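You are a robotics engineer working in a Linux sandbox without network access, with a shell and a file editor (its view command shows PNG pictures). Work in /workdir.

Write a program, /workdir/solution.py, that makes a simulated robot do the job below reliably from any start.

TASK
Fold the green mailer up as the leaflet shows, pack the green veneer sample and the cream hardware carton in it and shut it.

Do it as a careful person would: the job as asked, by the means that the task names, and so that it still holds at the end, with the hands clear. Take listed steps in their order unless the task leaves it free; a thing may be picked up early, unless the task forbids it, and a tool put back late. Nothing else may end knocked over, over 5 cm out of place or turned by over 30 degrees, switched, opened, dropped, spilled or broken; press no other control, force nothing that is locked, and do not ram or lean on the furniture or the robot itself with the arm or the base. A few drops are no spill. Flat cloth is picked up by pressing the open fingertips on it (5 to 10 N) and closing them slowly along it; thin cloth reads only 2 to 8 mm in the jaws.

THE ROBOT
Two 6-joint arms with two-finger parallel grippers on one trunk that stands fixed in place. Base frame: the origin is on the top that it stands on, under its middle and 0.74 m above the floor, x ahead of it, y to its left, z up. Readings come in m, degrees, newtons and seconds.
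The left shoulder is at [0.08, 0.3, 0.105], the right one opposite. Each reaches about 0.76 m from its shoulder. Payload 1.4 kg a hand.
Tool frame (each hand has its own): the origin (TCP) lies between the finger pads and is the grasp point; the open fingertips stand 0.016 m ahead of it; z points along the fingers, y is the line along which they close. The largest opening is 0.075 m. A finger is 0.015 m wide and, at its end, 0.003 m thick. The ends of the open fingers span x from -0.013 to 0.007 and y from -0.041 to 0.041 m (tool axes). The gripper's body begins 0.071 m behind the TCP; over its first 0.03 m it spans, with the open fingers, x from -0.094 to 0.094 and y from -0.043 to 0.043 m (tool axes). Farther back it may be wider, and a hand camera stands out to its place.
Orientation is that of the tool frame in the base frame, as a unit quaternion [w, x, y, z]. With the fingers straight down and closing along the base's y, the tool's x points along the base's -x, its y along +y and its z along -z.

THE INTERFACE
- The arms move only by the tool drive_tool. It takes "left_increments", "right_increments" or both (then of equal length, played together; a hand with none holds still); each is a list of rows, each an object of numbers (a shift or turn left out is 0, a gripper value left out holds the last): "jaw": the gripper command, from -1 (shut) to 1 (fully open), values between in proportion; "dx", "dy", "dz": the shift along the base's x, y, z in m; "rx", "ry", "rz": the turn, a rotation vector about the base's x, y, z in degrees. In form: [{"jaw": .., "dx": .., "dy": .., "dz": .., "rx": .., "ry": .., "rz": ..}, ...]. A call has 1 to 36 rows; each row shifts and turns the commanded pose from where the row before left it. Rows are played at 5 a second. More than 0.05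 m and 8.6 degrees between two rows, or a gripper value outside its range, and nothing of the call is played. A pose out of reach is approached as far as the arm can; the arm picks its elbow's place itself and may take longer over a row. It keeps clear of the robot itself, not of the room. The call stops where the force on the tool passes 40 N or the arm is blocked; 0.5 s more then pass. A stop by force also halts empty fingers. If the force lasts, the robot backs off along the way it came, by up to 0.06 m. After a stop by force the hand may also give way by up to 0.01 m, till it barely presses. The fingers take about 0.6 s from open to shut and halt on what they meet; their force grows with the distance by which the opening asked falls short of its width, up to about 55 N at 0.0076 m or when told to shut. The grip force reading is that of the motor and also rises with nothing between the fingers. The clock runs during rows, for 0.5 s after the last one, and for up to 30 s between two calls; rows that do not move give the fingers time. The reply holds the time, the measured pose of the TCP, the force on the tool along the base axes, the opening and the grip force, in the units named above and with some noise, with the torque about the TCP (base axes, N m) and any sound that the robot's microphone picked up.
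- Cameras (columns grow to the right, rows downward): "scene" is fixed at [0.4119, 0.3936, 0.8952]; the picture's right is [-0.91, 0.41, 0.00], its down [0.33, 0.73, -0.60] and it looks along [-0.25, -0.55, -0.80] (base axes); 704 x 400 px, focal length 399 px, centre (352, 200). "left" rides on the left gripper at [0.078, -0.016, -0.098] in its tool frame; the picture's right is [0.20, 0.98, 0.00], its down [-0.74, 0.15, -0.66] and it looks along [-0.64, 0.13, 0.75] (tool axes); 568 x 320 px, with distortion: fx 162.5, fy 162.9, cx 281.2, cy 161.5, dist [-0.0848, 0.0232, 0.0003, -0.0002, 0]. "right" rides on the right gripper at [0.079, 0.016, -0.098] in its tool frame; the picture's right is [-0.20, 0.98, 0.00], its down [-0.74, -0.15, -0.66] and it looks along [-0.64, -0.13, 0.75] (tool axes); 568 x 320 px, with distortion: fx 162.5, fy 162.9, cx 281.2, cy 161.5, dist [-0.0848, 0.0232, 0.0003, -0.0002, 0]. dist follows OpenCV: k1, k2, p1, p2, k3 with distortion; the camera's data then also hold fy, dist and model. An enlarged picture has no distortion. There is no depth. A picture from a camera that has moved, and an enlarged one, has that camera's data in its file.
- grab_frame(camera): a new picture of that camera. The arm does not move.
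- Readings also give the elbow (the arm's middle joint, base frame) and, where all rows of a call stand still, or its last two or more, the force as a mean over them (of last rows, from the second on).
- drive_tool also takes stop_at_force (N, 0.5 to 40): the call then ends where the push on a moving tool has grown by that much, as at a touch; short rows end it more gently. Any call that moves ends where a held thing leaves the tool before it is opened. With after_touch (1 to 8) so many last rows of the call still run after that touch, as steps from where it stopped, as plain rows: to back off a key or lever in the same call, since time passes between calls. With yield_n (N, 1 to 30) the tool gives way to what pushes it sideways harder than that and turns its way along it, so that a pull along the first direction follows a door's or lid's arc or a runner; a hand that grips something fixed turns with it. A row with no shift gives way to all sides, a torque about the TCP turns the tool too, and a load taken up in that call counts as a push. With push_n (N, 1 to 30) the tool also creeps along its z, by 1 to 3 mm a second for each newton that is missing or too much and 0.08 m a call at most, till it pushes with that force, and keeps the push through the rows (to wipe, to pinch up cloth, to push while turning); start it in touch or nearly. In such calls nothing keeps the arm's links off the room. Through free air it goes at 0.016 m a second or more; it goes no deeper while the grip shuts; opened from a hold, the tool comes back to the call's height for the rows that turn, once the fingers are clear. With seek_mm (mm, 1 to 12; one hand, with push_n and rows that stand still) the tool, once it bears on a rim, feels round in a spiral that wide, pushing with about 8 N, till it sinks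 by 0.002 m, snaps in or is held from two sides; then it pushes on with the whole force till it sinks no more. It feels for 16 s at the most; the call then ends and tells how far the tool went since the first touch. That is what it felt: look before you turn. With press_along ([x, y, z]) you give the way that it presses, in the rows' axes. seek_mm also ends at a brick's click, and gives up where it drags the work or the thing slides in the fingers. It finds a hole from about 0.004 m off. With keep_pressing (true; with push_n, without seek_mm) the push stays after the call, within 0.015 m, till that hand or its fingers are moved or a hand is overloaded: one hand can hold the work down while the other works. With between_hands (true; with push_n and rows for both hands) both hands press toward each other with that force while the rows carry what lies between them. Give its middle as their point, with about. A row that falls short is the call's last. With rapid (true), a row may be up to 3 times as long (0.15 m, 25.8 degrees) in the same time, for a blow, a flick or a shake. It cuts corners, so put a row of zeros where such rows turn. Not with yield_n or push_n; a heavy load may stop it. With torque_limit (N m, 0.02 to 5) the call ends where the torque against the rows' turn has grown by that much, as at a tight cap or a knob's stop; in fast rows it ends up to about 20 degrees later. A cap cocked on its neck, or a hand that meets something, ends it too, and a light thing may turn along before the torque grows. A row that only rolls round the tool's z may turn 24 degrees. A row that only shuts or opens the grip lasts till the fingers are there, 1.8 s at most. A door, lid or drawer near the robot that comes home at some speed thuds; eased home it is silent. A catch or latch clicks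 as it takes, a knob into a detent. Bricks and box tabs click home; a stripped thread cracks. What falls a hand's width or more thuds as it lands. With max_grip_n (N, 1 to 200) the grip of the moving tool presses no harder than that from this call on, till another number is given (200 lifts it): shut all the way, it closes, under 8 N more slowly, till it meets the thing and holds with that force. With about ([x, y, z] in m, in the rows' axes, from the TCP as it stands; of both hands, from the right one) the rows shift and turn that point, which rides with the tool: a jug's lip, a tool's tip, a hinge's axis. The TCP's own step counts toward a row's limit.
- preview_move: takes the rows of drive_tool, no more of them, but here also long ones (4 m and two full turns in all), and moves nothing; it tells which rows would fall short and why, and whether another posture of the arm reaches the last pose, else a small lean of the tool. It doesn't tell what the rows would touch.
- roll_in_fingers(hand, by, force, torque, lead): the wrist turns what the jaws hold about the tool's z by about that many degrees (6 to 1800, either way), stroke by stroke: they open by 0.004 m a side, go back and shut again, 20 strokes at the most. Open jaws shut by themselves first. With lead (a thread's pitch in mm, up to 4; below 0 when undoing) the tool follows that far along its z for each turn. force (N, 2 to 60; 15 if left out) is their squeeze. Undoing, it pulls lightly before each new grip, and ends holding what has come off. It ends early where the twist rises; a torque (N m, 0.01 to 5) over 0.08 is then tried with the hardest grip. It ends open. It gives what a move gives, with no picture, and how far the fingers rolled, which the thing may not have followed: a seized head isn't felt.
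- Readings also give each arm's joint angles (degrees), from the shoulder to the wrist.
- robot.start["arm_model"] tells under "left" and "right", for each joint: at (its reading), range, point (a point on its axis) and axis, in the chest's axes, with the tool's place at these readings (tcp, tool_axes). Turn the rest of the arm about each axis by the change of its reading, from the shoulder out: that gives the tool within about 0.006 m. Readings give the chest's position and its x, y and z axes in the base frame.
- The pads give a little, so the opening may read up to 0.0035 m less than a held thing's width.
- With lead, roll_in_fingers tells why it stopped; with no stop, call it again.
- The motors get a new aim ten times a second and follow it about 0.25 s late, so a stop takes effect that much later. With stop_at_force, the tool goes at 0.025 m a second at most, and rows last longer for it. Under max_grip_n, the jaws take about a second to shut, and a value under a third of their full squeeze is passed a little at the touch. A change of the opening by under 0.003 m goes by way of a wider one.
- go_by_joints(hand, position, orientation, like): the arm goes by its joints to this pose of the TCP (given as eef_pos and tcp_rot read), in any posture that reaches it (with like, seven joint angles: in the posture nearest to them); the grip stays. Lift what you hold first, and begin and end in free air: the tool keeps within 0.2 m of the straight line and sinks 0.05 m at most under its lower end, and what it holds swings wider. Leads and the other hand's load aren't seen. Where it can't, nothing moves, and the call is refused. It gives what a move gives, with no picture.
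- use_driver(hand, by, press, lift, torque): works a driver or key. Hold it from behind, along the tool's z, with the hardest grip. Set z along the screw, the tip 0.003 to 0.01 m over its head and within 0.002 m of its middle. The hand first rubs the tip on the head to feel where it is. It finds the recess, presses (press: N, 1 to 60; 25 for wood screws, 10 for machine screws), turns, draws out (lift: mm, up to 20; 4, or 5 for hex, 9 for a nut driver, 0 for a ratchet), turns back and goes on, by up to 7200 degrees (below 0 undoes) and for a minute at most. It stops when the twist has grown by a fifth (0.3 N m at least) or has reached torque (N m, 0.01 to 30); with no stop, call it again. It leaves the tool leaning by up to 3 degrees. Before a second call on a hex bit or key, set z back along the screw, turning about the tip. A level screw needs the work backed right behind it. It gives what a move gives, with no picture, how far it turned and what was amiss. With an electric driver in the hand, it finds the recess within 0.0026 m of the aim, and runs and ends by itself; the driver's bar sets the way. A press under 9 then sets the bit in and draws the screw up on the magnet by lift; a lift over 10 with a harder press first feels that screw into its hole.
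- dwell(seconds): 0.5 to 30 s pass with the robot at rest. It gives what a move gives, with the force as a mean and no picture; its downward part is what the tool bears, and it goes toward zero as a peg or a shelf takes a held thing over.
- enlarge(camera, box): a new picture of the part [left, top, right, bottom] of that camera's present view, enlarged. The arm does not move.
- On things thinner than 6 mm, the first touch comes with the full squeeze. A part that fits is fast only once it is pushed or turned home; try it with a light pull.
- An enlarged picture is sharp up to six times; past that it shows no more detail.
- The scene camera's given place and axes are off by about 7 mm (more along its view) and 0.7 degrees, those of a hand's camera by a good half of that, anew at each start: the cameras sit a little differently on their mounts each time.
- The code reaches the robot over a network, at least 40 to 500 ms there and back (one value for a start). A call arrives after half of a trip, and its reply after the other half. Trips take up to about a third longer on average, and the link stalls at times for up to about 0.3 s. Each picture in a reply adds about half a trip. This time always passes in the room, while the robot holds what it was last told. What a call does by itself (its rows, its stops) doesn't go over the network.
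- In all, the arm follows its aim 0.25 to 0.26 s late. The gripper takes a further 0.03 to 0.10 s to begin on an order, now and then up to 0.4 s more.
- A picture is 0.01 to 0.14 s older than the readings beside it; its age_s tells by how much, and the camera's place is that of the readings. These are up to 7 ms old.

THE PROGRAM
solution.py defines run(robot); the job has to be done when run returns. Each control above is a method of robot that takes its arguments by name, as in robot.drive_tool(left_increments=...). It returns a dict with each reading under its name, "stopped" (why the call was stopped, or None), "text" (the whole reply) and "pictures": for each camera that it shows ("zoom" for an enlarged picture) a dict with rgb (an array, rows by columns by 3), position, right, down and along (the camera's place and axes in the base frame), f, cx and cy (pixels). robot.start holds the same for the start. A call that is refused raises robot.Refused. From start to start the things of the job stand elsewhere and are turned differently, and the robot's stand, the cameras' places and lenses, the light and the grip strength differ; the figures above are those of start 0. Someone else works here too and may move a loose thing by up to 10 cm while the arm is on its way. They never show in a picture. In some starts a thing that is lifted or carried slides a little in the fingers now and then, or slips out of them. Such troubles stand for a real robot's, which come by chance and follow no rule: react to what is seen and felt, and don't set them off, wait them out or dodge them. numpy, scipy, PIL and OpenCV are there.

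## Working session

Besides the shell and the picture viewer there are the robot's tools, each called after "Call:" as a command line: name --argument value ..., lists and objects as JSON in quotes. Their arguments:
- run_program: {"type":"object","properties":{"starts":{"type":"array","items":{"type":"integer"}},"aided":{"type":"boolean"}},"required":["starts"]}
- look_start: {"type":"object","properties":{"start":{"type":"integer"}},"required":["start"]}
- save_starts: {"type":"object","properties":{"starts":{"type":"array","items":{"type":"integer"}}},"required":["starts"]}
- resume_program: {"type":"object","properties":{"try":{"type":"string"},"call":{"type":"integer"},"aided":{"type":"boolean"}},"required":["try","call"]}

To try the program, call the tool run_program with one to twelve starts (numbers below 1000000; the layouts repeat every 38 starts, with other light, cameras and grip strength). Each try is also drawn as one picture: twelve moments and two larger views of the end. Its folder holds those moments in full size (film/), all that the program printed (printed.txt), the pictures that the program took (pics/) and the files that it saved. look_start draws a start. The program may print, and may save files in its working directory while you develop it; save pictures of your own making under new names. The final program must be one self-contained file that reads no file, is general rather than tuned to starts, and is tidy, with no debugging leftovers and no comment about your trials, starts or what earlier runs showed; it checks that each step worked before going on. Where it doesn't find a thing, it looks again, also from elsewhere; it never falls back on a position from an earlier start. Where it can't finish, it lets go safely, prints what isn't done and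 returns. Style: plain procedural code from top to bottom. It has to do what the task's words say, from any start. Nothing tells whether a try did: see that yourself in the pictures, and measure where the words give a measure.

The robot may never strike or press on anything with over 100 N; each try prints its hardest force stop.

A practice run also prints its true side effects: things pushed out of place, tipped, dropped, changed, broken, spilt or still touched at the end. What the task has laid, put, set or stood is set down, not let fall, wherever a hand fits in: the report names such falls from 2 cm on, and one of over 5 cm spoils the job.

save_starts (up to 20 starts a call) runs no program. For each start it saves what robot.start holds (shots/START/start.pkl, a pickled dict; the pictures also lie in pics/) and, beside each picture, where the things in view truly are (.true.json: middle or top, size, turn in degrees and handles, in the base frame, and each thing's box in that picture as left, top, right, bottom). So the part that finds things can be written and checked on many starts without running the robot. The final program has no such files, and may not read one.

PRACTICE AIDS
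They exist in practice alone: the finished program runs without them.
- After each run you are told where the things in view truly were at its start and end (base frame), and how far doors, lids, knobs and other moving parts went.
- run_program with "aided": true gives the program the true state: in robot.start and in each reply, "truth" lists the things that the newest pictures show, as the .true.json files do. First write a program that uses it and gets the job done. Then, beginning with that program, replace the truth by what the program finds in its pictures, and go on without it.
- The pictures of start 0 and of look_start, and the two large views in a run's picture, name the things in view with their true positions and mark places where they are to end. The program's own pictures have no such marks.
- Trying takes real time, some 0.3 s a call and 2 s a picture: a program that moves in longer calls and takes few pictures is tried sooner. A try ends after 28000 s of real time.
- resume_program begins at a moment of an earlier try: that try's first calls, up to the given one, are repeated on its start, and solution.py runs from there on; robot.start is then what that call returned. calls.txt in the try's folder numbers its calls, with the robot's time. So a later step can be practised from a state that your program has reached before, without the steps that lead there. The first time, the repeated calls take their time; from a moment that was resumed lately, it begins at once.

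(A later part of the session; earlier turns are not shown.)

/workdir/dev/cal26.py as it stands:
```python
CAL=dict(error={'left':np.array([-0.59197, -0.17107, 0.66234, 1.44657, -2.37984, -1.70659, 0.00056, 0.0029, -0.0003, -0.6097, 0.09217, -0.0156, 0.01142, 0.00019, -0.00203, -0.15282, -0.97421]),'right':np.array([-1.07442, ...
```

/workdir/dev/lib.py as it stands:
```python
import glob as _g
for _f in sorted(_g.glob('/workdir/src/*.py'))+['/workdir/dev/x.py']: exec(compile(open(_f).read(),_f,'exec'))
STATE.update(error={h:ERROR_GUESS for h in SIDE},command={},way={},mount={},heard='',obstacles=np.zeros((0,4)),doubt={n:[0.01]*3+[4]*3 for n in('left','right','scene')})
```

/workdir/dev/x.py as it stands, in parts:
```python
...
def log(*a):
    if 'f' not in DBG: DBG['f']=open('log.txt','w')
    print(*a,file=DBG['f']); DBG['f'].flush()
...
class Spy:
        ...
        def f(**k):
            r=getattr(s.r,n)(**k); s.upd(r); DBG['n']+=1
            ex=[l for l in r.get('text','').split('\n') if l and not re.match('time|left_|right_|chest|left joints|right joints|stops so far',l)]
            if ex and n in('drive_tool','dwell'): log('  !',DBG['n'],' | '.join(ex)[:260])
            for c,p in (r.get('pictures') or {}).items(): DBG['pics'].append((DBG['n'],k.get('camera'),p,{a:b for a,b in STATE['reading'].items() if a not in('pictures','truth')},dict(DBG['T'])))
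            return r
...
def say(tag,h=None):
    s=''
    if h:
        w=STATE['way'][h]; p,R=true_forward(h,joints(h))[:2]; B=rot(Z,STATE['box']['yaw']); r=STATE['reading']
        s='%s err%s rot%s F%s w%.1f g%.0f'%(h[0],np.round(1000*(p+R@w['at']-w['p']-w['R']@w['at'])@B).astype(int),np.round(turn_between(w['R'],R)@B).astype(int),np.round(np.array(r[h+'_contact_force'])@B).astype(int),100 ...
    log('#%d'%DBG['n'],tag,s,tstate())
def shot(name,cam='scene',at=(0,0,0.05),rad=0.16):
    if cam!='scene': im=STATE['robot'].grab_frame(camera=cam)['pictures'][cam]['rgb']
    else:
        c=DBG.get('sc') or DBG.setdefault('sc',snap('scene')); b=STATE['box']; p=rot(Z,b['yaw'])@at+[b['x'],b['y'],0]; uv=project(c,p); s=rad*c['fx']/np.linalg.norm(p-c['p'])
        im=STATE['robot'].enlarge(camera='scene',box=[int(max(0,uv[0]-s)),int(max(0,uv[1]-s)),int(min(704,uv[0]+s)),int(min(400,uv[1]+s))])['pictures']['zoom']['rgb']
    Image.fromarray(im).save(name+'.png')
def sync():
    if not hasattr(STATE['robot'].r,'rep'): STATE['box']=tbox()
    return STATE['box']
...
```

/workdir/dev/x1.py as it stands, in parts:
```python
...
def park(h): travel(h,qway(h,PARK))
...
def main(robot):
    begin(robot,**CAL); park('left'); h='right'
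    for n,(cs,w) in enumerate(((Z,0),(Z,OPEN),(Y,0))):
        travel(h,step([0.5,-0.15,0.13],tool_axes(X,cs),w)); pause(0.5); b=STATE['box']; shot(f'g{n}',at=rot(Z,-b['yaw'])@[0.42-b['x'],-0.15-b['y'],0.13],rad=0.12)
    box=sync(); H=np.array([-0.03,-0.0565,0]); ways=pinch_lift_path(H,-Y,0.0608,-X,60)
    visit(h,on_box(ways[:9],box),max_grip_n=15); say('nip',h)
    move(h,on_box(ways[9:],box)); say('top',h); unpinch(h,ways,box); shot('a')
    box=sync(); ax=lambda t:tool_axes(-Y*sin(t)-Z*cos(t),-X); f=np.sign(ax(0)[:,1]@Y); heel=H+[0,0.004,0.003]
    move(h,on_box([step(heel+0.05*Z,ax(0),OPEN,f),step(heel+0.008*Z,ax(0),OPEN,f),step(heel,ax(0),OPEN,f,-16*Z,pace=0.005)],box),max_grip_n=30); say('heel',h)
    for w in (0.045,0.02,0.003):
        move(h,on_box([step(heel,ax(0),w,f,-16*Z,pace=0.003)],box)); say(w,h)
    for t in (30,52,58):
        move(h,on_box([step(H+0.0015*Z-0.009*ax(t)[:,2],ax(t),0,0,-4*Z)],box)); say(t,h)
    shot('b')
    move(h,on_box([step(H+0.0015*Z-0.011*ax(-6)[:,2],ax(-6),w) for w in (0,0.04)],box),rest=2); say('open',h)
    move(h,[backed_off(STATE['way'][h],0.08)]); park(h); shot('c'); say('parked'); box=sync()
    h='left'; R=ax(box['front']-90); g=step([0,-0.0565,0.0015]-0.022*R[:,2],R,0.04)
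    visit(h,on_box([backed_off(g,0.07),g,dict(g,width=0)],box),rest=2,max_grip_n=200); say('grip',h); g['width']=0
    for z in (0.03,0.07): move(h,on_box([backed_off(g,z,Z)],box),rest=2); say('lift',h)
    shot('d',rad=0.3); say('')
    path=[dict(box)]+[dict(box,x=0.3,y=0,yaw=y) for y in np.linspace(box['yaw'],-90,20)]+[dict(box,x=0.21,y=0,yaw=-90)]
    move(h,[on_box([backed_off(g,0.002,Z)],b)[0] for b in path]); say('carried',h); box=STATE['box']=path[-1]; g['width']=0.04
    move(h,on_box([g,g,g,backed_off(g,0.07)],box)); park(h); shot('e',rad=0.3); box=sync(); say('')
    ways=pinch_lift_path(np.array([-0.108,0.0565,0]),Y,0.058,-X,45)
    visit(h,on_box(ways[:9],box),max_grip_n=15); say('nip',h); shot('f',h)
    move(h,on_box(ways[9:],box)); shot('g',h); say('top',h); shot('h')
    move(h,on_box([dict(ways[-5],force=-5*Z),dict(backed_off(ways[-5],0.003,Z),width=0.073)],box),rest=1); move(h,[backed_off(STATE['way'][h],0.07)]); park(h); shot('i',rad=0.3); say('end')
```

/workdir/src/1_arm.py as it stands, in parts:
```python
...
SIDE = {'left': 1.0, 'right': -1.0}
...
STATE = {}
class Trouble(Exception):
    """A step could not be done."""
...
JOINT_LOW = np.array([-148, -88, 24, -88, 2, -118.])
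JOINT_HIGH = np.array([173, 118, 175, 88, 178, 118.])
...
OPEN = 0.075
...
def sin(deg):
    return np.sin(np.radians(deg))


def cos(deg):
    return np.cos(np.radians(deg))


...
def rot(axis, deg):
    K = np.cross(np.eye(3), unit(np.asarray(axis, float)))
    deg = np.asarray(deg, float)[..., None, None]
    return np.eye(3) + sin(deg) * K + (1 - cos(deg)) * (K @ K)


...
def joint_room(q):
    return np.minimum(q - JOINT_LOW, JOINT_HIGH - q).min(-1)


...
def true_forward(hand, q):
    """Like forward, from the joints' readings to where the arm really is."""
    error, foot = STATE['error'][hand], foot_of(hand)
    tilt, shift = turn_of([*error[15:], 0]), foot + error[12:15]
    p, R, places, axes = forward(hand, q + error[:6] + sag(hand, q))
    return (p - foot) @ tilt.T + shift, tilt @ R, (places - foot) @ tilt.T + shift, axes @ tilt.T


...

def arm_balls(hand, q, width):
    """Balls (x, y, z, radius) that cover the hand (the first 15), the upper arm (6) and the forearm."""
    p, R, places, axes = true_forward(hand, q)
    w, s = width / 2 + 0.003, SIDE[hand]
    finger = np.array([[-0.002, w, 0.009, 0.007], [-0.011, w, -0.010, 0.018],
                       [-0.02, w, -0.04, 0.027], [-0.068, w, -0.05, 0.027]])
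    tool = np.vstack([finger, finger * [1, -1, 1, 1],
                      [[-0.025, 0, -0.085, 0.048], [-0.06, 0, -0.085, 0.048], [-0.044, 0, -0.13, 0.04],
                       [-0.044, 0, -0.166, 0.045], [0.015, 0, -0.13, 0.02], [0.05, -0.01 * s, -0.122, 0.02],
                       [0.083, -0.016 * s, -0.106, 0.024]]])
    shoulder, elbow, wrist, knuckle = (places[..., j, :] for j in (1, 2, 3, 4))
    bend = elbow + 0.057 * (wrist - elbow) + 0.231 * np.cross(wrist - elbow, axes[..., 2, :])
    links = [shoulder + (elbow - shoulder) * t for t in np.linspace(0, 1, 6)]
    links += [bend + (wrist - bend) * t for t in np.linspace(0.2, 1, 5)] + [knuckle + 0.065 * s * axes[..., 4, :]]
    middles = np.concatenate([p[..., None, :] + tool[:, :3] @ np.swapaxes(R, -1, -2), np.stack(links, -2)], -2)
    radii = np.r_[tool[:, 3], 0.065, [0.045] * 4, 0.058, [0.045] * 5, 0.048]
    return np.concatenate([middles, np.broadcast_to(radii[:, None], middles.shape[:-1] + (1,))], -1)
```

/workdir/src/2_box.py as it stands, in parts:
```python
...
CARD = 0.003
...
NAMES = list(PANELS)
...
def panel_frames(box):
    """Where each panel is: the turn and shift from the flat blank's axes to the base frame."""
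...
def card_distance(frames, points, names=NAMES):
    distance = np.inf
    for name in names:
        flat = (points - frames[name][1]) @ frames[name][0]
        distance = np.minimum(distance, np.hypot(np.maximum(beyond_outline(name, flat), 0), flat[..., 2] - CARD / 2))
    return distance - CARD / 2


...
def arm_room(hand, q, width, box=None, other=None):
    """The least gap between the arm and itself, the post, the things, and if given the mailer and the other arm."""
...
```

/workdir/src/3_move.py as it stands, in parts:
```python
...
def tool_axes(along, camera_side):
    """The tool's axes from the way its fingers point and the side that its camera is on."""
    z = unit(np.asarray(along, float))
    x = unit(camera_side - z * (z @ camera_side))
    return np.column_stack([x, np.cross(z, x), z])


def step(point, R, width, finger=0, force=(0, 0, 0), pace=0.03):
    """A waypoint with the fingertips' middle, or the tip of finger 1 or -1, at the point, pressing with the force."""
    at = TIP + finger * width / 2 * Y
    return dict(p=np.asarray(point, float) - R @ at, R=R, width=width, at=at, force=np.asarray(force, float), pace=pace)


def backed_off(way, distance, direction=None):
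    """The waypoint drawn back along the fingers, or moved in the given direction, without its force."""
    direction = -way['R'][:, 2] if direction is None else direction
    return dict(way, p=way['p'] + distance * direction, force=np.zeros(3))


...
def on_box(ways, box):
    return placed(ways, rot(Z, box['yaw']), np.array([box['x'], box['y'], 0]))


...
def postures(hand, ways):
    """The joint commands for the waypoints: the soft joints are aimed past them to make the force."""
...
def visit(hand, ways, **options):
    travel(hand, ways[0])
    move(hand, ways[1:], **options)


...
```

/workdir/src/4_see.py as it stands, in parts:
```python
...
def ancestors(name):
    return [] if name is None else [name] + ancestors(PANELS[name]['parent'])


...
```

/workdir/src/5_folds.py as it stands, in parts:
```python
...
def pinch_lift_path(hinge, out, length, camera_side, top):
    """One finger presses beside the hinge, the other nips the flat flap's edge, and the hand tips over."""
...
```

```bash
cd /workdir; cat dev/mock.py; cat lg; cat dev/mont.py
```

```text
"""kinematic stand-in: python3 dev/mock.py START [file]"""
import sys,os,pickle,json,numpy as np,time
from scipy.spatial.transform import Rotation as Ro
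K={}; exec(open('/workdir/dev/kin.py').read(),K)
class Mock:
    class Refused(Exception): pass
    def __init__(s,n):
        s.start=pickle.load(open(f'/workdir/shots/{n}/start.pkl','rb')); s.start['truth']=json.load(open(f'/workdir/shots/{n}/pics/000_scene.true.json'))['things']
        s.P={h:(np.array(s.start[h+'_eef_pos']),Ro.from_quat(s.start[h+'_tcp_rot'],scalar_first=True).as_matrix()) for h in('left','right')}; s.w={'left':.075,'right':.075}; s.t=0; s.calls=0
    def rep(s,text=''):
        s.calls+=1; r=dict(time=s.t,stopped=None,text=text,truth=s.start['truth'],pictures={})
        for h,(p,R) in s.P.items():
            r.update({h+'_eef_pos':list(p),h+'_tcp_rot':list(Ro.from_matrix(R).as_quat(scalar_first=True)),h+'_contact_force':[0,0,0],h+'_mean force':[0,0,0],h+'_moment':[0,0,0],h+'_width':s.w[h],h+'_grip_force':0,h+'_joint angles':list(np.insert(K['ik'](h,p,R)[0],2,0))})
        return r
    def dwell(s,seconds): s.t+=seconds; return s.rep()
    def drive_tool(s,**k):
        text=''
        for h in s.P:
            rows=k.get(h+'_increments')
            if rows is None: continue
            assert 1<=len(rows)<=36
            for i,d in enumerate(rows):
                t=np.array([d.get(a,0) for a in('dx','dy','dz')]); w=np.array([d.get(a,0) for a in('rx','ry','rz')])
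                if np.linalg.norm(t)>0.05 or np.linalg.norm(w)>8.6: raise s.Refused(f'row too long {t} {w}')
                p,R=s.P[h]; p=p+t; R=Ro.from_rotvec(w,degrees=True).as_matrix()@R; q,m=K['ik'](h,p,R)
                if m<-1: text=f'{h} hand out of reach {np.round(q)}'; break
                s.P[h]=(p,R)
                if 'jaw' in d: s.w[h]=(d['jaw']+1)*.0375
            s.t+=len(rows)*.2+.5
        return s.rep(text)
    def grab_frame(s,camera): return dict(pictures={camera:s.start['pictures'][camera]},truth=s.start['truth'])
    def enlarge(s,camera,box): return dict(pictures={'zoom':s.start['pictures'][camera]},truth=s.start['truth'])
if __name__=='__main__':
    os.makedirs('/workdir/tmp/mock',exist_ok=True); src=open(sys.argv[2] if len(sys.argv)>2 else '/workdir/solution.py').read(); os.chdir('/workdir/tmp/mock')
    g={}; exec(compile(src,'/workdir/solution.py','exec'),g); m=Mock(int(sys.argv[1])); t=time.time(); g['run'](m); print('mock: sim %.0f s, %d calls, cpu %.1f s'%(m.t,m.calls,time.time()-t))
#!/bin/bash
if [ -z "$1" ] || [ "$1" = "-" ]; then n=$(ls /workdir/runs | tail -1 | cut -c1-3); else n=$(printf %03d $1); fi
for d in /workdir/runs/${n}_*$2; do echo "== $(basename $d)"; sed 's/  */ /g; s/\[ /[/g; s/ \]/]/g; s/stops so far: [0-9]*, the hardest at [0-9]* N//' $d/log.txt; done
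import sys, cv2, numpy as np, glob, os
# usage: mont.py [run|-] cols scale names...
d=sys.argv[1]
import os; os.path.exists('/workdir/tmp/a.png') and os.remove('/workdir/tmp/a.png')
d=sorted(glob.glob('/workdir/runs/*'))[-1] if d=='-' else glob.glob('/workdir/runs/%03d_*%s'%(int(d.split(':')[0]),(d.split(':')+[''])[1]))[0]
cols=int(sys.argv[2]); sc=float(sys.argv[3]); ims=[]
for n in sys.argv[4:]:
    for f in sorted(glob.glob(f'{d}/{n}.png')+glob.glob(f'{d}/{n}.jpg')):
        im=cv2.imread(f)
        if im.shape[1]==704 and os.environ.get('CROP','1')=='1': im=im[:,68:636]
        if im.shape[0]==320: im=im[::-1,::-1]
        im=(255*(im/255.)**0.75).astype(np.uint8)
        im=cv2.resize(im,None,fx=sc,fy=sc,interpolation=cv2.INTER_AREA if sc<1 else cv2.INTER_CUBIC)
        cv2.putText(im,os.path.basename(f)[:-4],(3,14),0,0.5,(0,255,255),1); ims.append(im)
w=max(i.shape[1] for i in ims); rows=[]
for k in range(0,len(ims),cols):
    hh=max(i.shape[0] for i in ims[k:k+cols]); R=np.zeros((hh,w*cols,3),np.uint8)
    for j,i in enumerate(ims[k:k+cols]): R[:i.shape[0],j*w:j*w+i.shape[1]]=i
    rows.append(R)
cv2.imwrite('/workdir/tmp/a.png',np.vstack(rows))
```

View /workdir/tmp/leaf.png

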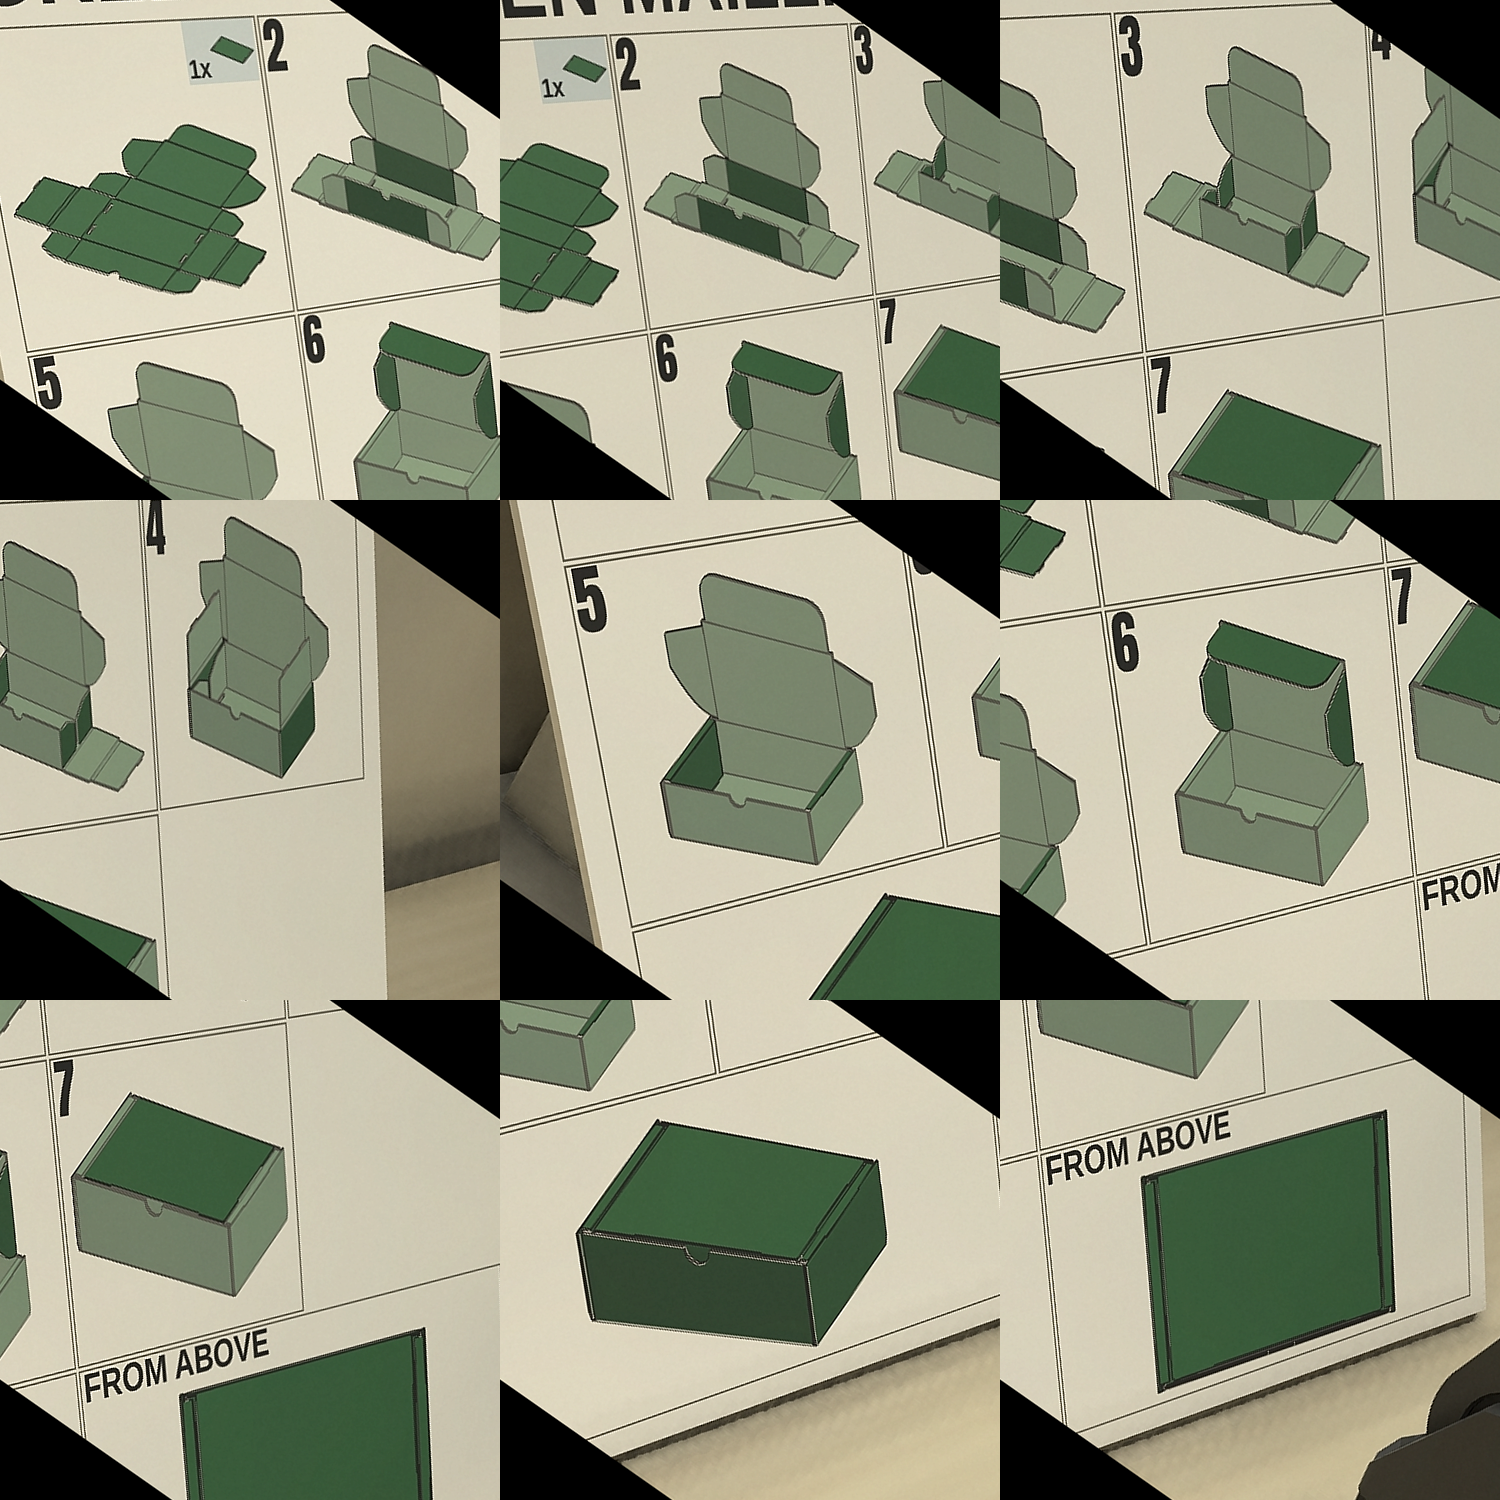

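```bash
cd /workdir && sed -i 's/((Z,0),(Z,OPEN),(Y,0))/((-Z,0),(-Z,OPEN),(Y,0))/; s/\[0.5,-0.15,0.13\]/[0.55,-0.15,0.17]/; s/\[0.42-b\[.x.\],-0.15-b\[.y.\],0.13\]/[0.47-b["x"],-0.15-b["y"],0.17]/' dev/x1.py && ./mk dev/cal26.py dev/x1.py && python3 dev/mock.py 26 && cut -c1-150 tmp/mock/log.txt
```

```text
mock: sim 42 s, 22 calls, cpu 1.9 s
#13 nip r err[ -2  -8 -32] rot[-2  2  0] F[0 0 0] w59.0 g0 M246,-18,49 
#14 top r err[ 16  39 -67] rot[12 -8 -7] F[0 0 0] w53.0 g0 M246,-18,49 
#16 free r err[0 0 0] rot[0 0 0] F[0 0 0] w75.0 g0 M246,-18,49 
#18 heel r err[ -1 -10 -31] rot[-3  1  0] F[0 0 0] w75.0 g0 M246,-18,49 
#19 0.045 r err[ -2  -6 -30] rot[-2  2  0] F[0 0 0] w45.0 g0 M246,-18,49 
#20 0.02 r err[ -2  -3 -29] rot[-1  2  0] F[0 0 0] w20.0 g0 M246,-18,49 
#21 0.003 r err[ -2   0 -29] rot[0 2 0] F[0 0 0] w3.0 g0 M246,-18,49 
#22 30 r err[  1   6 -11] rot[ 2  0 -1] F[0 0 0] w0.0 g0 M246,-18,49 
#23 52 r err[  2   8 -16] rot[ 3 -2 -2] F[0 0 0] w0.0 g0 M246,-18,49 
#24 58 r err[  2   8 -18] rot[ 3 -2 -2] F[0 0 0] w0.0 g0 M246,-18,49 
#26 open r err[0 0 0] rot[0 0 0] F[0 0 0] w40.0 g0 M246,-18,49 
#29 parked  M246,-18,49 
_off(g,0.07),g,dict(g,width=0)],box),rest=2,max_grip_n=200); say('grip',h); g['width']=0
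    ~~~~~^^^^^^^^^^^^^^^^^^^^^^^^^^^^^^^^^^^^^^^^^^^^^^^^^^^^^^^^^^^^^^^^^^^^^^^^^^^^
  File "/workdir/solution.py", line 396, in visit
    travel(hand, ways[0])
    ~~~~~~^^^^^^^^^^^^^^^
  File "/workdir/solution.py", line 391, in travel
    play({hand: (q, [STATE['way'][hand]['width']] * (len(q) // 3) + [way['width']] * (len(q) - len(q) // 3))})
    ~~~~^^^^^^^^^^^^^^^^^^^^^^^^^^^^^^^^^^^^^^^^^^^^^^^^^^^^^^^^^^^^^^^^^^^^^^^^^^^^^^^^^^^^^^^^^^^^^^^^^^^^^^
  File "/workdir/solution.py", line 316, in play
    raise Trouble('the %s arm cannot reach a pose' % hand)
Trouble: the left arm cannot reach a pose
```

View /workdir/shots/26/pics/000_scene.png

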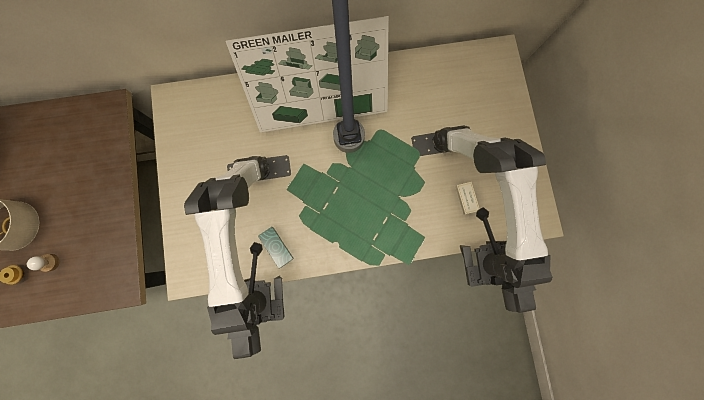

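```bash
cd /workdir && sed -i "s/R=ax(box\['front'\]-90)/R=ax(max(box['front'],72)-90)/" dev/x1.py && ./mk dev/cal26.py dev/x1.py && python3 dev/mock.py 26 && cut -c1-150 tmp/mock/log.txt | tail -12
```

```text
mock: sim 42 s, 22 calls, cpu 2.2 s
_off(g,0.07),g,dict(g,width=0)],box),rest=2,max_grip_n=200); say('grip',h); g['width']=0
    ~~~~~^^^^^^^^^^^^^^^^^^^^^^^^^^^^^^^^^^^^^^^^^^^^^^^^^^^^^^^^^^^^^^^^^^^^^^^^^^^^
  File "/workdir/solution.py", line 396, in visit
    travel(hand, ways[0])
    ~~~~~~^^^^^^^^^^^^^^^
  File "/workdir/solution.py", line 391, in travel
    play({hand: (q, [STATE['way'][hand]['width']] * (len(q) // 3) + [way['width']] * (len(q) - len(q) // 3))})
    ~~~~^^^^^^^^^^^^^^^^^^^^^^^^^^^^^^^^^^^^^^^^^^^^^^^^^^^^^^^^^^^^^^^^^^^^^^^^^^^^^^^^^^^^^^^^^^^^^^^^^^^^^^
  File "/workdir/solution.py", line 316, in play
    raise Trouble('the %s arm cannot reach a pose' % hand)
Trouble: the left arm cannot reach a pose
```

```bash
cd /workdir && cat >> dev/x.py <<'EOF'
def rm(h,ways):
    q=postures(h,ways); m=np.minimum(q-JOINT_LOW,JOINT_HIGH-q); i,j=np.unravel_index(m.argmin(),m.shape); return '%.0f(J%d@%d)'%(m.min(),j+1,i)
EOF
cat > tmp/q.py <<'EOF'
exec(open('/workdir/dev/lib.py').read())
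for cs in (X,-X):
  for h in SIDE:
    for t in (-18,-10,0):
        R=tool_axes(-Y*sin(t)-Z*cos(t),cs); g=step([0,-0.0565,0.0015]-0.022*R[:,2],R,0.04)
        print(cs,h,t,[rm(h,on_box([backed_off(g,0.07),g],dict(x=x,y=y,yaw=w))) for x,y,w in ((.246,-.018,49),(.3,0,49),(.3,0,0),(.3,0,-45),(.3,0,-90),(.21,0,-90),(.3,0,90),(.3,0,135),(.3,0,180),(.3,0,225))])
EOF
python3 tmp/q.py
```

```text
[1. 0. 0.] left -18 ['-33(J3@0)', '-40(J3@0)', '-30(J4@0)', '-36(J6@1)', '-40(J6@0)', '-59(J6@0)', '-30(J3@0)', '1(J4@0)', '28(J4@0)', '28(J6@1)']
[1. 0. 0.] left -10 ['-24(J4@0)', '-24(J4@0)', '-12(J4@0)', '-40(J6@1)', '-33(J6@0)', '-51(J6@0)', '-22(J4@0)', '3(J4@0)', '21(J4@0)', '28(J4@0)']
[1. 0. 0.] left 0 ['3(J4@0)', '-0(J4@0)', '-1(J6@0)', '-46(J6@0)', '-26(J6@1)', '-42(J6@1)', '-2(J4@0)', '5(J4@0)', '12(J4@0)', '15(J4@0)']
[1. 0. 0.] right -18 ['-47(J6@1)', '-44(J6@1)', '-22(J6@0)', '37(J4@0)', '22(J4@0)', '18(J4@0)', '-23(J4@0)', '-37(J3@0)', '-36(J3@0)', '-11(J4@0)']
[1. 0. 0.] right -10 ['-52(J6@1)', '-49(J6@1)', '-17(J6@0)', '27(J4@0)', '17(J4@0)', '17(J4@0)', '-9(J6@1)', '-25(J4@0)', '-23(J4@0)', '-4(J4@0)']
[1. 0. 0.] right 0 ['-59(J6@1)', '-55(J6@1)', '-11(J6@0)', '15(J4@0)', '10(J4@0)', '13(J4@0)', '-13(J6@1)', '2(J4@0)', '-2(J4@0)', '3(J4@0)']
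[-1. -0. -0.] left -18 ['-30(J4@0)', '-35(J3@0)', '-36(J3@0)', '-11(J4@0)', '22(J4@0)', '18(J4@0)', '-23(J4@0)', '-48(J6@1)', '-22(J6@0)', '37(J4@0)']
[-1. -0. -0.] left -10 ['-18(J4@0)', '-25(J4@0)', '-23(J4@0)', '-4(J4@0)', '17(J4@0)', '17(J4@0)', '-9(J6@1)', '-53(J6@1)', '-17(J6@0)', '27(J4@0)']
[-1. -0. -0.] left 0 ['7(J4@0)', '3(J4@0)', '-2(J4@0)', '3(J4@0)', '10(J4@0)', '13(J4@0)', '-13(J6@1)', '-59(J6@1)', '-11(J6@0)', '15(J4@0)']
[-1. -0. -0.] right -18 ['8(J4@0)', '-2(J4@0)', '28(J4@0)', '28(J6@1)', '-40(J6@0)', '-59(J6@0)', '-30(J3@0)', '-40(J3@0)', '-30(J4@0)', '-36(J6@1)']
[-1. -0. -0.] right -10 ['10(J4@0)', '1(J4@0)', '21(J4@0)', '28(J4@0)', '-33(J6@0)', '-51(J6@0)', '-22(J4@0)', '-24(J4@0)', '-12(J4@0)', '-40(J6@1)']
[-1. -0. -0.] right 0 ['11(J4@0)', '4(J4@0)', '12(J4@0)', '15(J4@0)', '-26(J6@1)', '-42(J6@1)', '-2(J4@0)', '0(J4@0)', '-1(J6@0)', '-46(J6@0)']
```

```bash
cd /workdir && cat > src/6_steps.py <<'EOF'
# ---------------------------------------------------------------- the steps

def hand_room(ways, box, names):
    """The least gap between a hand, fingertips aside, and the named panels."""
    hand = 'left'
    return min((card_distance(panel_frames(box), balls[:, :3], names) - balls[:, 3]).min()
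               for balls in (tool_balls(hand, way['p'], way['R'], way['width']) for way in ways))


def slide(poses):
    """Press on the mailer's bottom and slide it through the poses, as far as one stroke goes."""
    box, best = STATE['box'], (-1, None, None)
    raised = [name for name in NAMES if sum(box.get(n, 0) for n in ancestors(name)) > 10]
    for turn in range(0, 360, 15):
        press = step(CARD * Z, tool_axes(-Z, rot(Z, turn)[:, 0]), OPEN, force=-8 * Z, pace=0.025)
        ways = [on_box([press], pose)[0] for pose in poses]
        if raised and hand_room(ways[:1], box, raised) < 0.006:
            continue
        for hand in SIDE:
            q = postures(hand, [backed_off(way, 0.04) for way in ways])
            room = np.minimum.accumulate(np.minimum(joint_room(q) - 4, 1000 * arm_room(hand, q, OPEN) - 5))
            count = (room > 0).sum()
            if count and count + min(room[count - 1], 20) / 40 > best[0]:
                best = (count + min(room[count - 1], 20) / 40, hand, ways[:count])
    _, hand, ways = best
    if hand is None:
        raise Trouble('no hand reaches the mailer')
    visit(hand, [backed_off(ways[0], 0.04), backed_off(ways[0], 0.008), dict(ways[0], pace=0.004)] + ways
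          + [ways[-1], backed_off(ways[-1], 0), backed_off(ways[-1], 0.04)])
    STATE['box'] = dict(box, **{key: poses[len(ways) - 1][key] for key in ('x', 'y', 'yaw')})
    return hand, len(ways)


def poses_through(*places):
    rows = [np.array(places[:1], float)]
    for a, b in zip(np.array(places, float), np.array(places[1:], float)):
        rows.append(np.linspace(a, b, 2 + int(max(np.linalg.norm((b - a)[:2]) / 0.02, abs(b - a)[2] / 6)))[1:])
    return [dict(x=x, y=y, yaw=yaw) for x, y, yaw in np.vstack(rows)]


EOF
python3 - <<'EOF'
s=open('/workdir/src/1_arm.py').read()
a=s.index('def arm_balls')
s=s[:a]+'''def with_radii(middles, radii):
    return np.concatenate([middles, np.broadcast_to(np.array(radii)[:, None], middles.shape[:-1] + (1,))], -1)


def tool_balls(hand, p, R, width):
    """Balls (x, y, z, radius) that cover the two fingers (4 each), the gripper's body and its camera."""
    w, s = width / 2 + 0.003, SIDE[hand]
    finger = np.array([[-0.002, w, 0.009, 0.007], [-0.011, w, -0.010, 0.018],
                       [-0.02, w, -0.04, 0.027], [-0.068, w, -0.05, 0.027]])
    tool = np.vstack([finger, finger * [1, -1, 1, 1],
                      [[-0.025, 0, -0.085, 0.048], [-0.06, 0, -0.085, 0.048], [-0.044, 0, -0.13, 0.04],
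                       [-0.044, 0, -0.166, 0.045], [0.015, 0, -0.13, 0.02], [0.05, -0.01 * s, -0.122, 0.02],
                       [0.083, -0.016 * s, -0.106, 0.024]]])
    return with_radii(p[..., None, :] + tool[:, :3] @ np.swapaxes(R, -1, -2), tool[:, 3])


def arm_balls(hand, q, width):
    """Balls that cover the hand (the first 15), the upper arm (6) and the forearm."""
    p, R, places, axes = true_forward(hand, q)
    shoulder, elbow, wrist, knuckle = (places[..., j, :] for j in (1, 2, 3, 4))
    bend = elbow + 0.057 * (wrist - elbow) + 0.231 * np.cross(wrist - elbow, axes[..., 2, :])
    links = [shoulder + (elbow - shoulder) * t for t in np.linspace(0, 1, 6)]
    links += [bend + (wrist - bend) * t for t in np.linspace(0.2, 1, 5)] + [knuckle + 0.065 * SIDE[hand] * axes[..., 4, :]]
    radii = [0.065] + [0.045] * 4 + [0.058] + [0.045] * 5 + [0.048]
    return np.concatenate([tool_balls(hand, p, R, width), with_radii(np.stack(links, -2), radii)], -2)


'''
open('/workdir/src/1_arm.py','w').write(s)
s=open('/workdir/dev/x1.py').read()
a=s.index("    h='left'; R=ax"); b=s.index("    ways=pinch_lift_path(np.array([-0.108")
s=s[:a]+"""    P=poses_through((box['x'],box['y'],box['yaw']),(0.3,0,box['yaw']-10),(0.3,0,-60),(0.21,0,-90)); h,n=slide(P); log(h,n,len(P)); park(h); shot('e',rad=0.3); box=sync(); say(''); h='left'
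"""+s[b:]
open('/workdir/dev/x1.py','w').write(s)
EOF
./mk dev/cal26.py dev/x1.py && python3 dev/mock.py 26 && cut -c1-150 tmp/mock/log.txt | tail -8
```

```text
mock: sim 73 s, 32 calls, cpu 2.4 s
#24 58 r err[  2   8 -18] rot[ 3 -2 -2] F[0 0 0] w0.0 g0 M246,-18,49 
#26 open r err[0 0 0] rot[0 0 0] F[0 0 0] w40.0 g0 M246,-18,49 
#29 parked  M246,-18,49 
left 27 27
#34   M246,-18,49 
#36 nip l err[  5   1 -28] rot[-1 -1  0] F[0 0 0] w59.0 g0 M246,-18,49 
#39 top l err[-14 -40 -42] rot[-13   1   0] F[0 0 0] w53.0 g0 M246,-18,49 
#44 end  M246,-18,49 
```

Call:
run_program --starts '[26]' --aided true

```text
start 26: the program ran to its end; ended at 38 s after 21 calls; force stops 1, the hardest at 40 N; side effects: sample box front is still touched; picture: runs/020_start26/film.png
truly, at the start (base frame, m): green mailer middle [0.246, -0.018, 0.002], turned 49.0 degrees; green veneer sample middle [0.312, -0.277, 0.008], turned -155.0 degrees; green mailer inside top [0.243, -0.016, 0.003], turned 49.0 degrees; cream hardware carton middle [0.254, 0.339, 0.009], turned 5.0 degrees; green mailer right inner wall middle [0.373, 0.131, 0.002], turned to 0.0 degrees (shut 90.0, open 0.0); green mailer right wall top middle [0.352, 0.105, 0.002], turned to 0.0 degrees (shut 90.0, open 0.0); green mailer left front ear middle [0.233, -0.165, 0.002], turned to -0.0 degrees (shut 90.0, open 0.0); green mailer right back ear middle [0.259, 0.128, 0.002], turned to 0.0 degrees (shut 90.0, open 0.0); green mailer right outer wall middle [0.33, 0.08, 0.002], turned to -0.0 degrees (shut 90.0, open 0.0); green mailer front wall middle [0.312, -0.075, 0.002], turned to 0.0 degrees (shut 90.0, open 0.0); green mailer right lid wing middle [0.186, 0.177, 0.002],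 turned to 0.0 degrees (shut 90.0, open 0.0); green mailer right front ear middle [0.389, 0.017, 0.002], turned to -0.0 degrees (shut 90.0, open 0.0); green mailer left outer wall middle [0.162, -0.116, 0.002], turned to -0.0 degrees (shut 90.0, open 0.0); green mailer left wall top middle [0.14, -0.142, 0.002], turned to 0.0 degrees (shut 90.0, open 0.0); green mailer left inner wall middle [0.118, -0.167, 0.002], turned to 0.0 degrees (shut 90.0, open 0.0); green mailer back wall middle [0.18, 0.038, 0.002], turned to -0.0 degrees (shut 90.0, open 0.0)
truly, at the end (base frame, m): green mailer middle [0.239, -0.013, 0.002], turned 50.0 degrees; green veneer sample middle [0.312, -0.277, 0.008], turned -155.0 degrees; green mailer inside top [0.236, -0.01, 0.003], turned 50.0 degrees; cream hardware carton middle [0.254, 0.339, 0.009], turned 5.0 degrees; green mailer front wall middle [0.305, -0.068, 0.006], turned to 9.4 degrees (shut 90.0, open 0.0); green mailer left front ear middle [0.227, -0.159, 0.006], turned to 0.0 degrees (shut 90.0, open 0.0); green mailer left outer wall middle [0.156, -0.112, 0.002], turned to 0.5 degrees (shut 90.0, open 0.0); green mailer right front ear middle [0.381, 0.025, 0.006], turned to 0.0 degrees (shut 90.0, open 0.0); green mailer left wall top middle [0.134, -0.138, 0.002], turned to -0.0 degrees (shut 90.0, open 0.0); green mailer back wall middle [0.172, 0.043, 0.002], turned to -0.0 degrees (shut 90.0, open 0.0); green mailer right outer wall middle [0.321, 0.086, 0.002], turned to 0.5 degrees (shut 90.0, open 0.0); green mailer left inner wall middle [0.113, -0.163, 0.002], turned to -0.0 degrees (shut 90.0, open 0.0); green mailer left back ear middle [0.096, -0.05, 0.002], turned to 0.0 degrees (shut 90.0, open 0.0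); green mailer right wall top middle [0.343, 0.112, 0.002], turned to -0.1 degrees (shut 90.0, open 0.0); green mailer right back ear middle [0.25, 0.134, 0.002], turned to 0.0 degrees (shut 90.0, open 0.0); green mailer right inner wall middle [0.364, 0.138, 0.002], turned to -0.1 degrees (shut 90.0, open 0.0)
truly, parts that move: green mailer right inner wall turns from 90 (shut) to 0 (open) degrees: 0 at the start, -0.1 to 0 on the way, -0.1 at the end; green mailer right wall top turns from 90 (shut) to 0 (open) degrees: 0 at the start, -0.1 to 0 on the way, -0.1 at the end; green mailer left front ear turns from 90 (shut) to 0 (open) degrees: -0 at the start, -0 to -0 on the way, 0 at the end; green mailer right back ear turns from 90 (shut) to 0 (open) degrees: 0 at the start, 0 to 0 on the way, 0 at the end; green mailer right outer wall turns from 90 (shut) to 0 (open) degrees: -0 at the start, -0 to 0.5 on the way, 0.5 at the end; green mailer front wall turns from 90 (shut) to 0 (open) degrees: 0 at the start, 0 to 14.5 on the way, 9.4 at the end; green mailer right lid wing turns from 90 (shut) to 0 (open) degrees: 0 at the start, 0 to 0 on the way, 0 at the end; green mailer right front ear turns from 90 (shut) to 0 (open) degrees: -0 at the start, -0 to -0 on the way, 0 at the end
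```

```bash
cd /workdir && ./lg; python3 dev/mont.py - 4 0.45 'g?' a b c e h i
```

```text
== 020_start26
#13 nip r err[0 -4 1] rot[-1 0 0] F[1 -1 20] w65.6 g12 M247,-20,50 
#14 top r err[0 2 -9] rot[2 -1 -1] F[0 -4 14] w51.7 g0 M246,-18,50 F=8
#16 free r err[-2 -3 -2] rot[-1 0 0] F[-1 0 -1] w75.0 g0 M245,-17,49 
#18 heel r err[2 -3 0] rot[-1 0 0] F[1 0 19] w75.0 g0 M245,-17,49 
#19 0.045 r err[2 -11 2] rot[-2 0 0] F[1 -3 18] w54.1 g19 M245,-17,49 F=11
#20 0.02 r err[2 -24 4] rot[-5 0 0] F[1 -7 20] w50.3 g26 M245,-17,49 F=14
 ! 21 stopped in row 3 (right hand): the force on the tool passed its limit at 40 N (the readings are from after the stop); the commanded pose is now the measured one
e
 move_hands({hand: ways}, rest, **options)
 ~~~~~~~~~~^^^^^^^^^^^^^^^^^^^^^^^^^^^^^^^
 File "solution.py", line 351, in move_hands
 play({hand: (postures(hand, ways), [way['width'] for way in ways]) for hand, ways in fine.items()}, **options)
 ~~~~^^^^^^^^^^^^^^^^^^^^^^^^^^^^^^^^^^^^^^^^^^^^^^^^^^^^^^^^^^^^^^^^^^^^^^^^^^^^^^^^^^^^^^^^^^^^^^^^^^^^^^^^^^
 File "solution.py", line 335, in play
 raise Trouble('a move was cut short (%s)' % (reply['stopped'] or 'out of reach'))
<run_path>.Trouble: a move was cut short (stopped in row 3 (right hand): the force on the tool passed its limit at 40 N (the readings are from after the stop); the commanded pose is now the measured one)
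```

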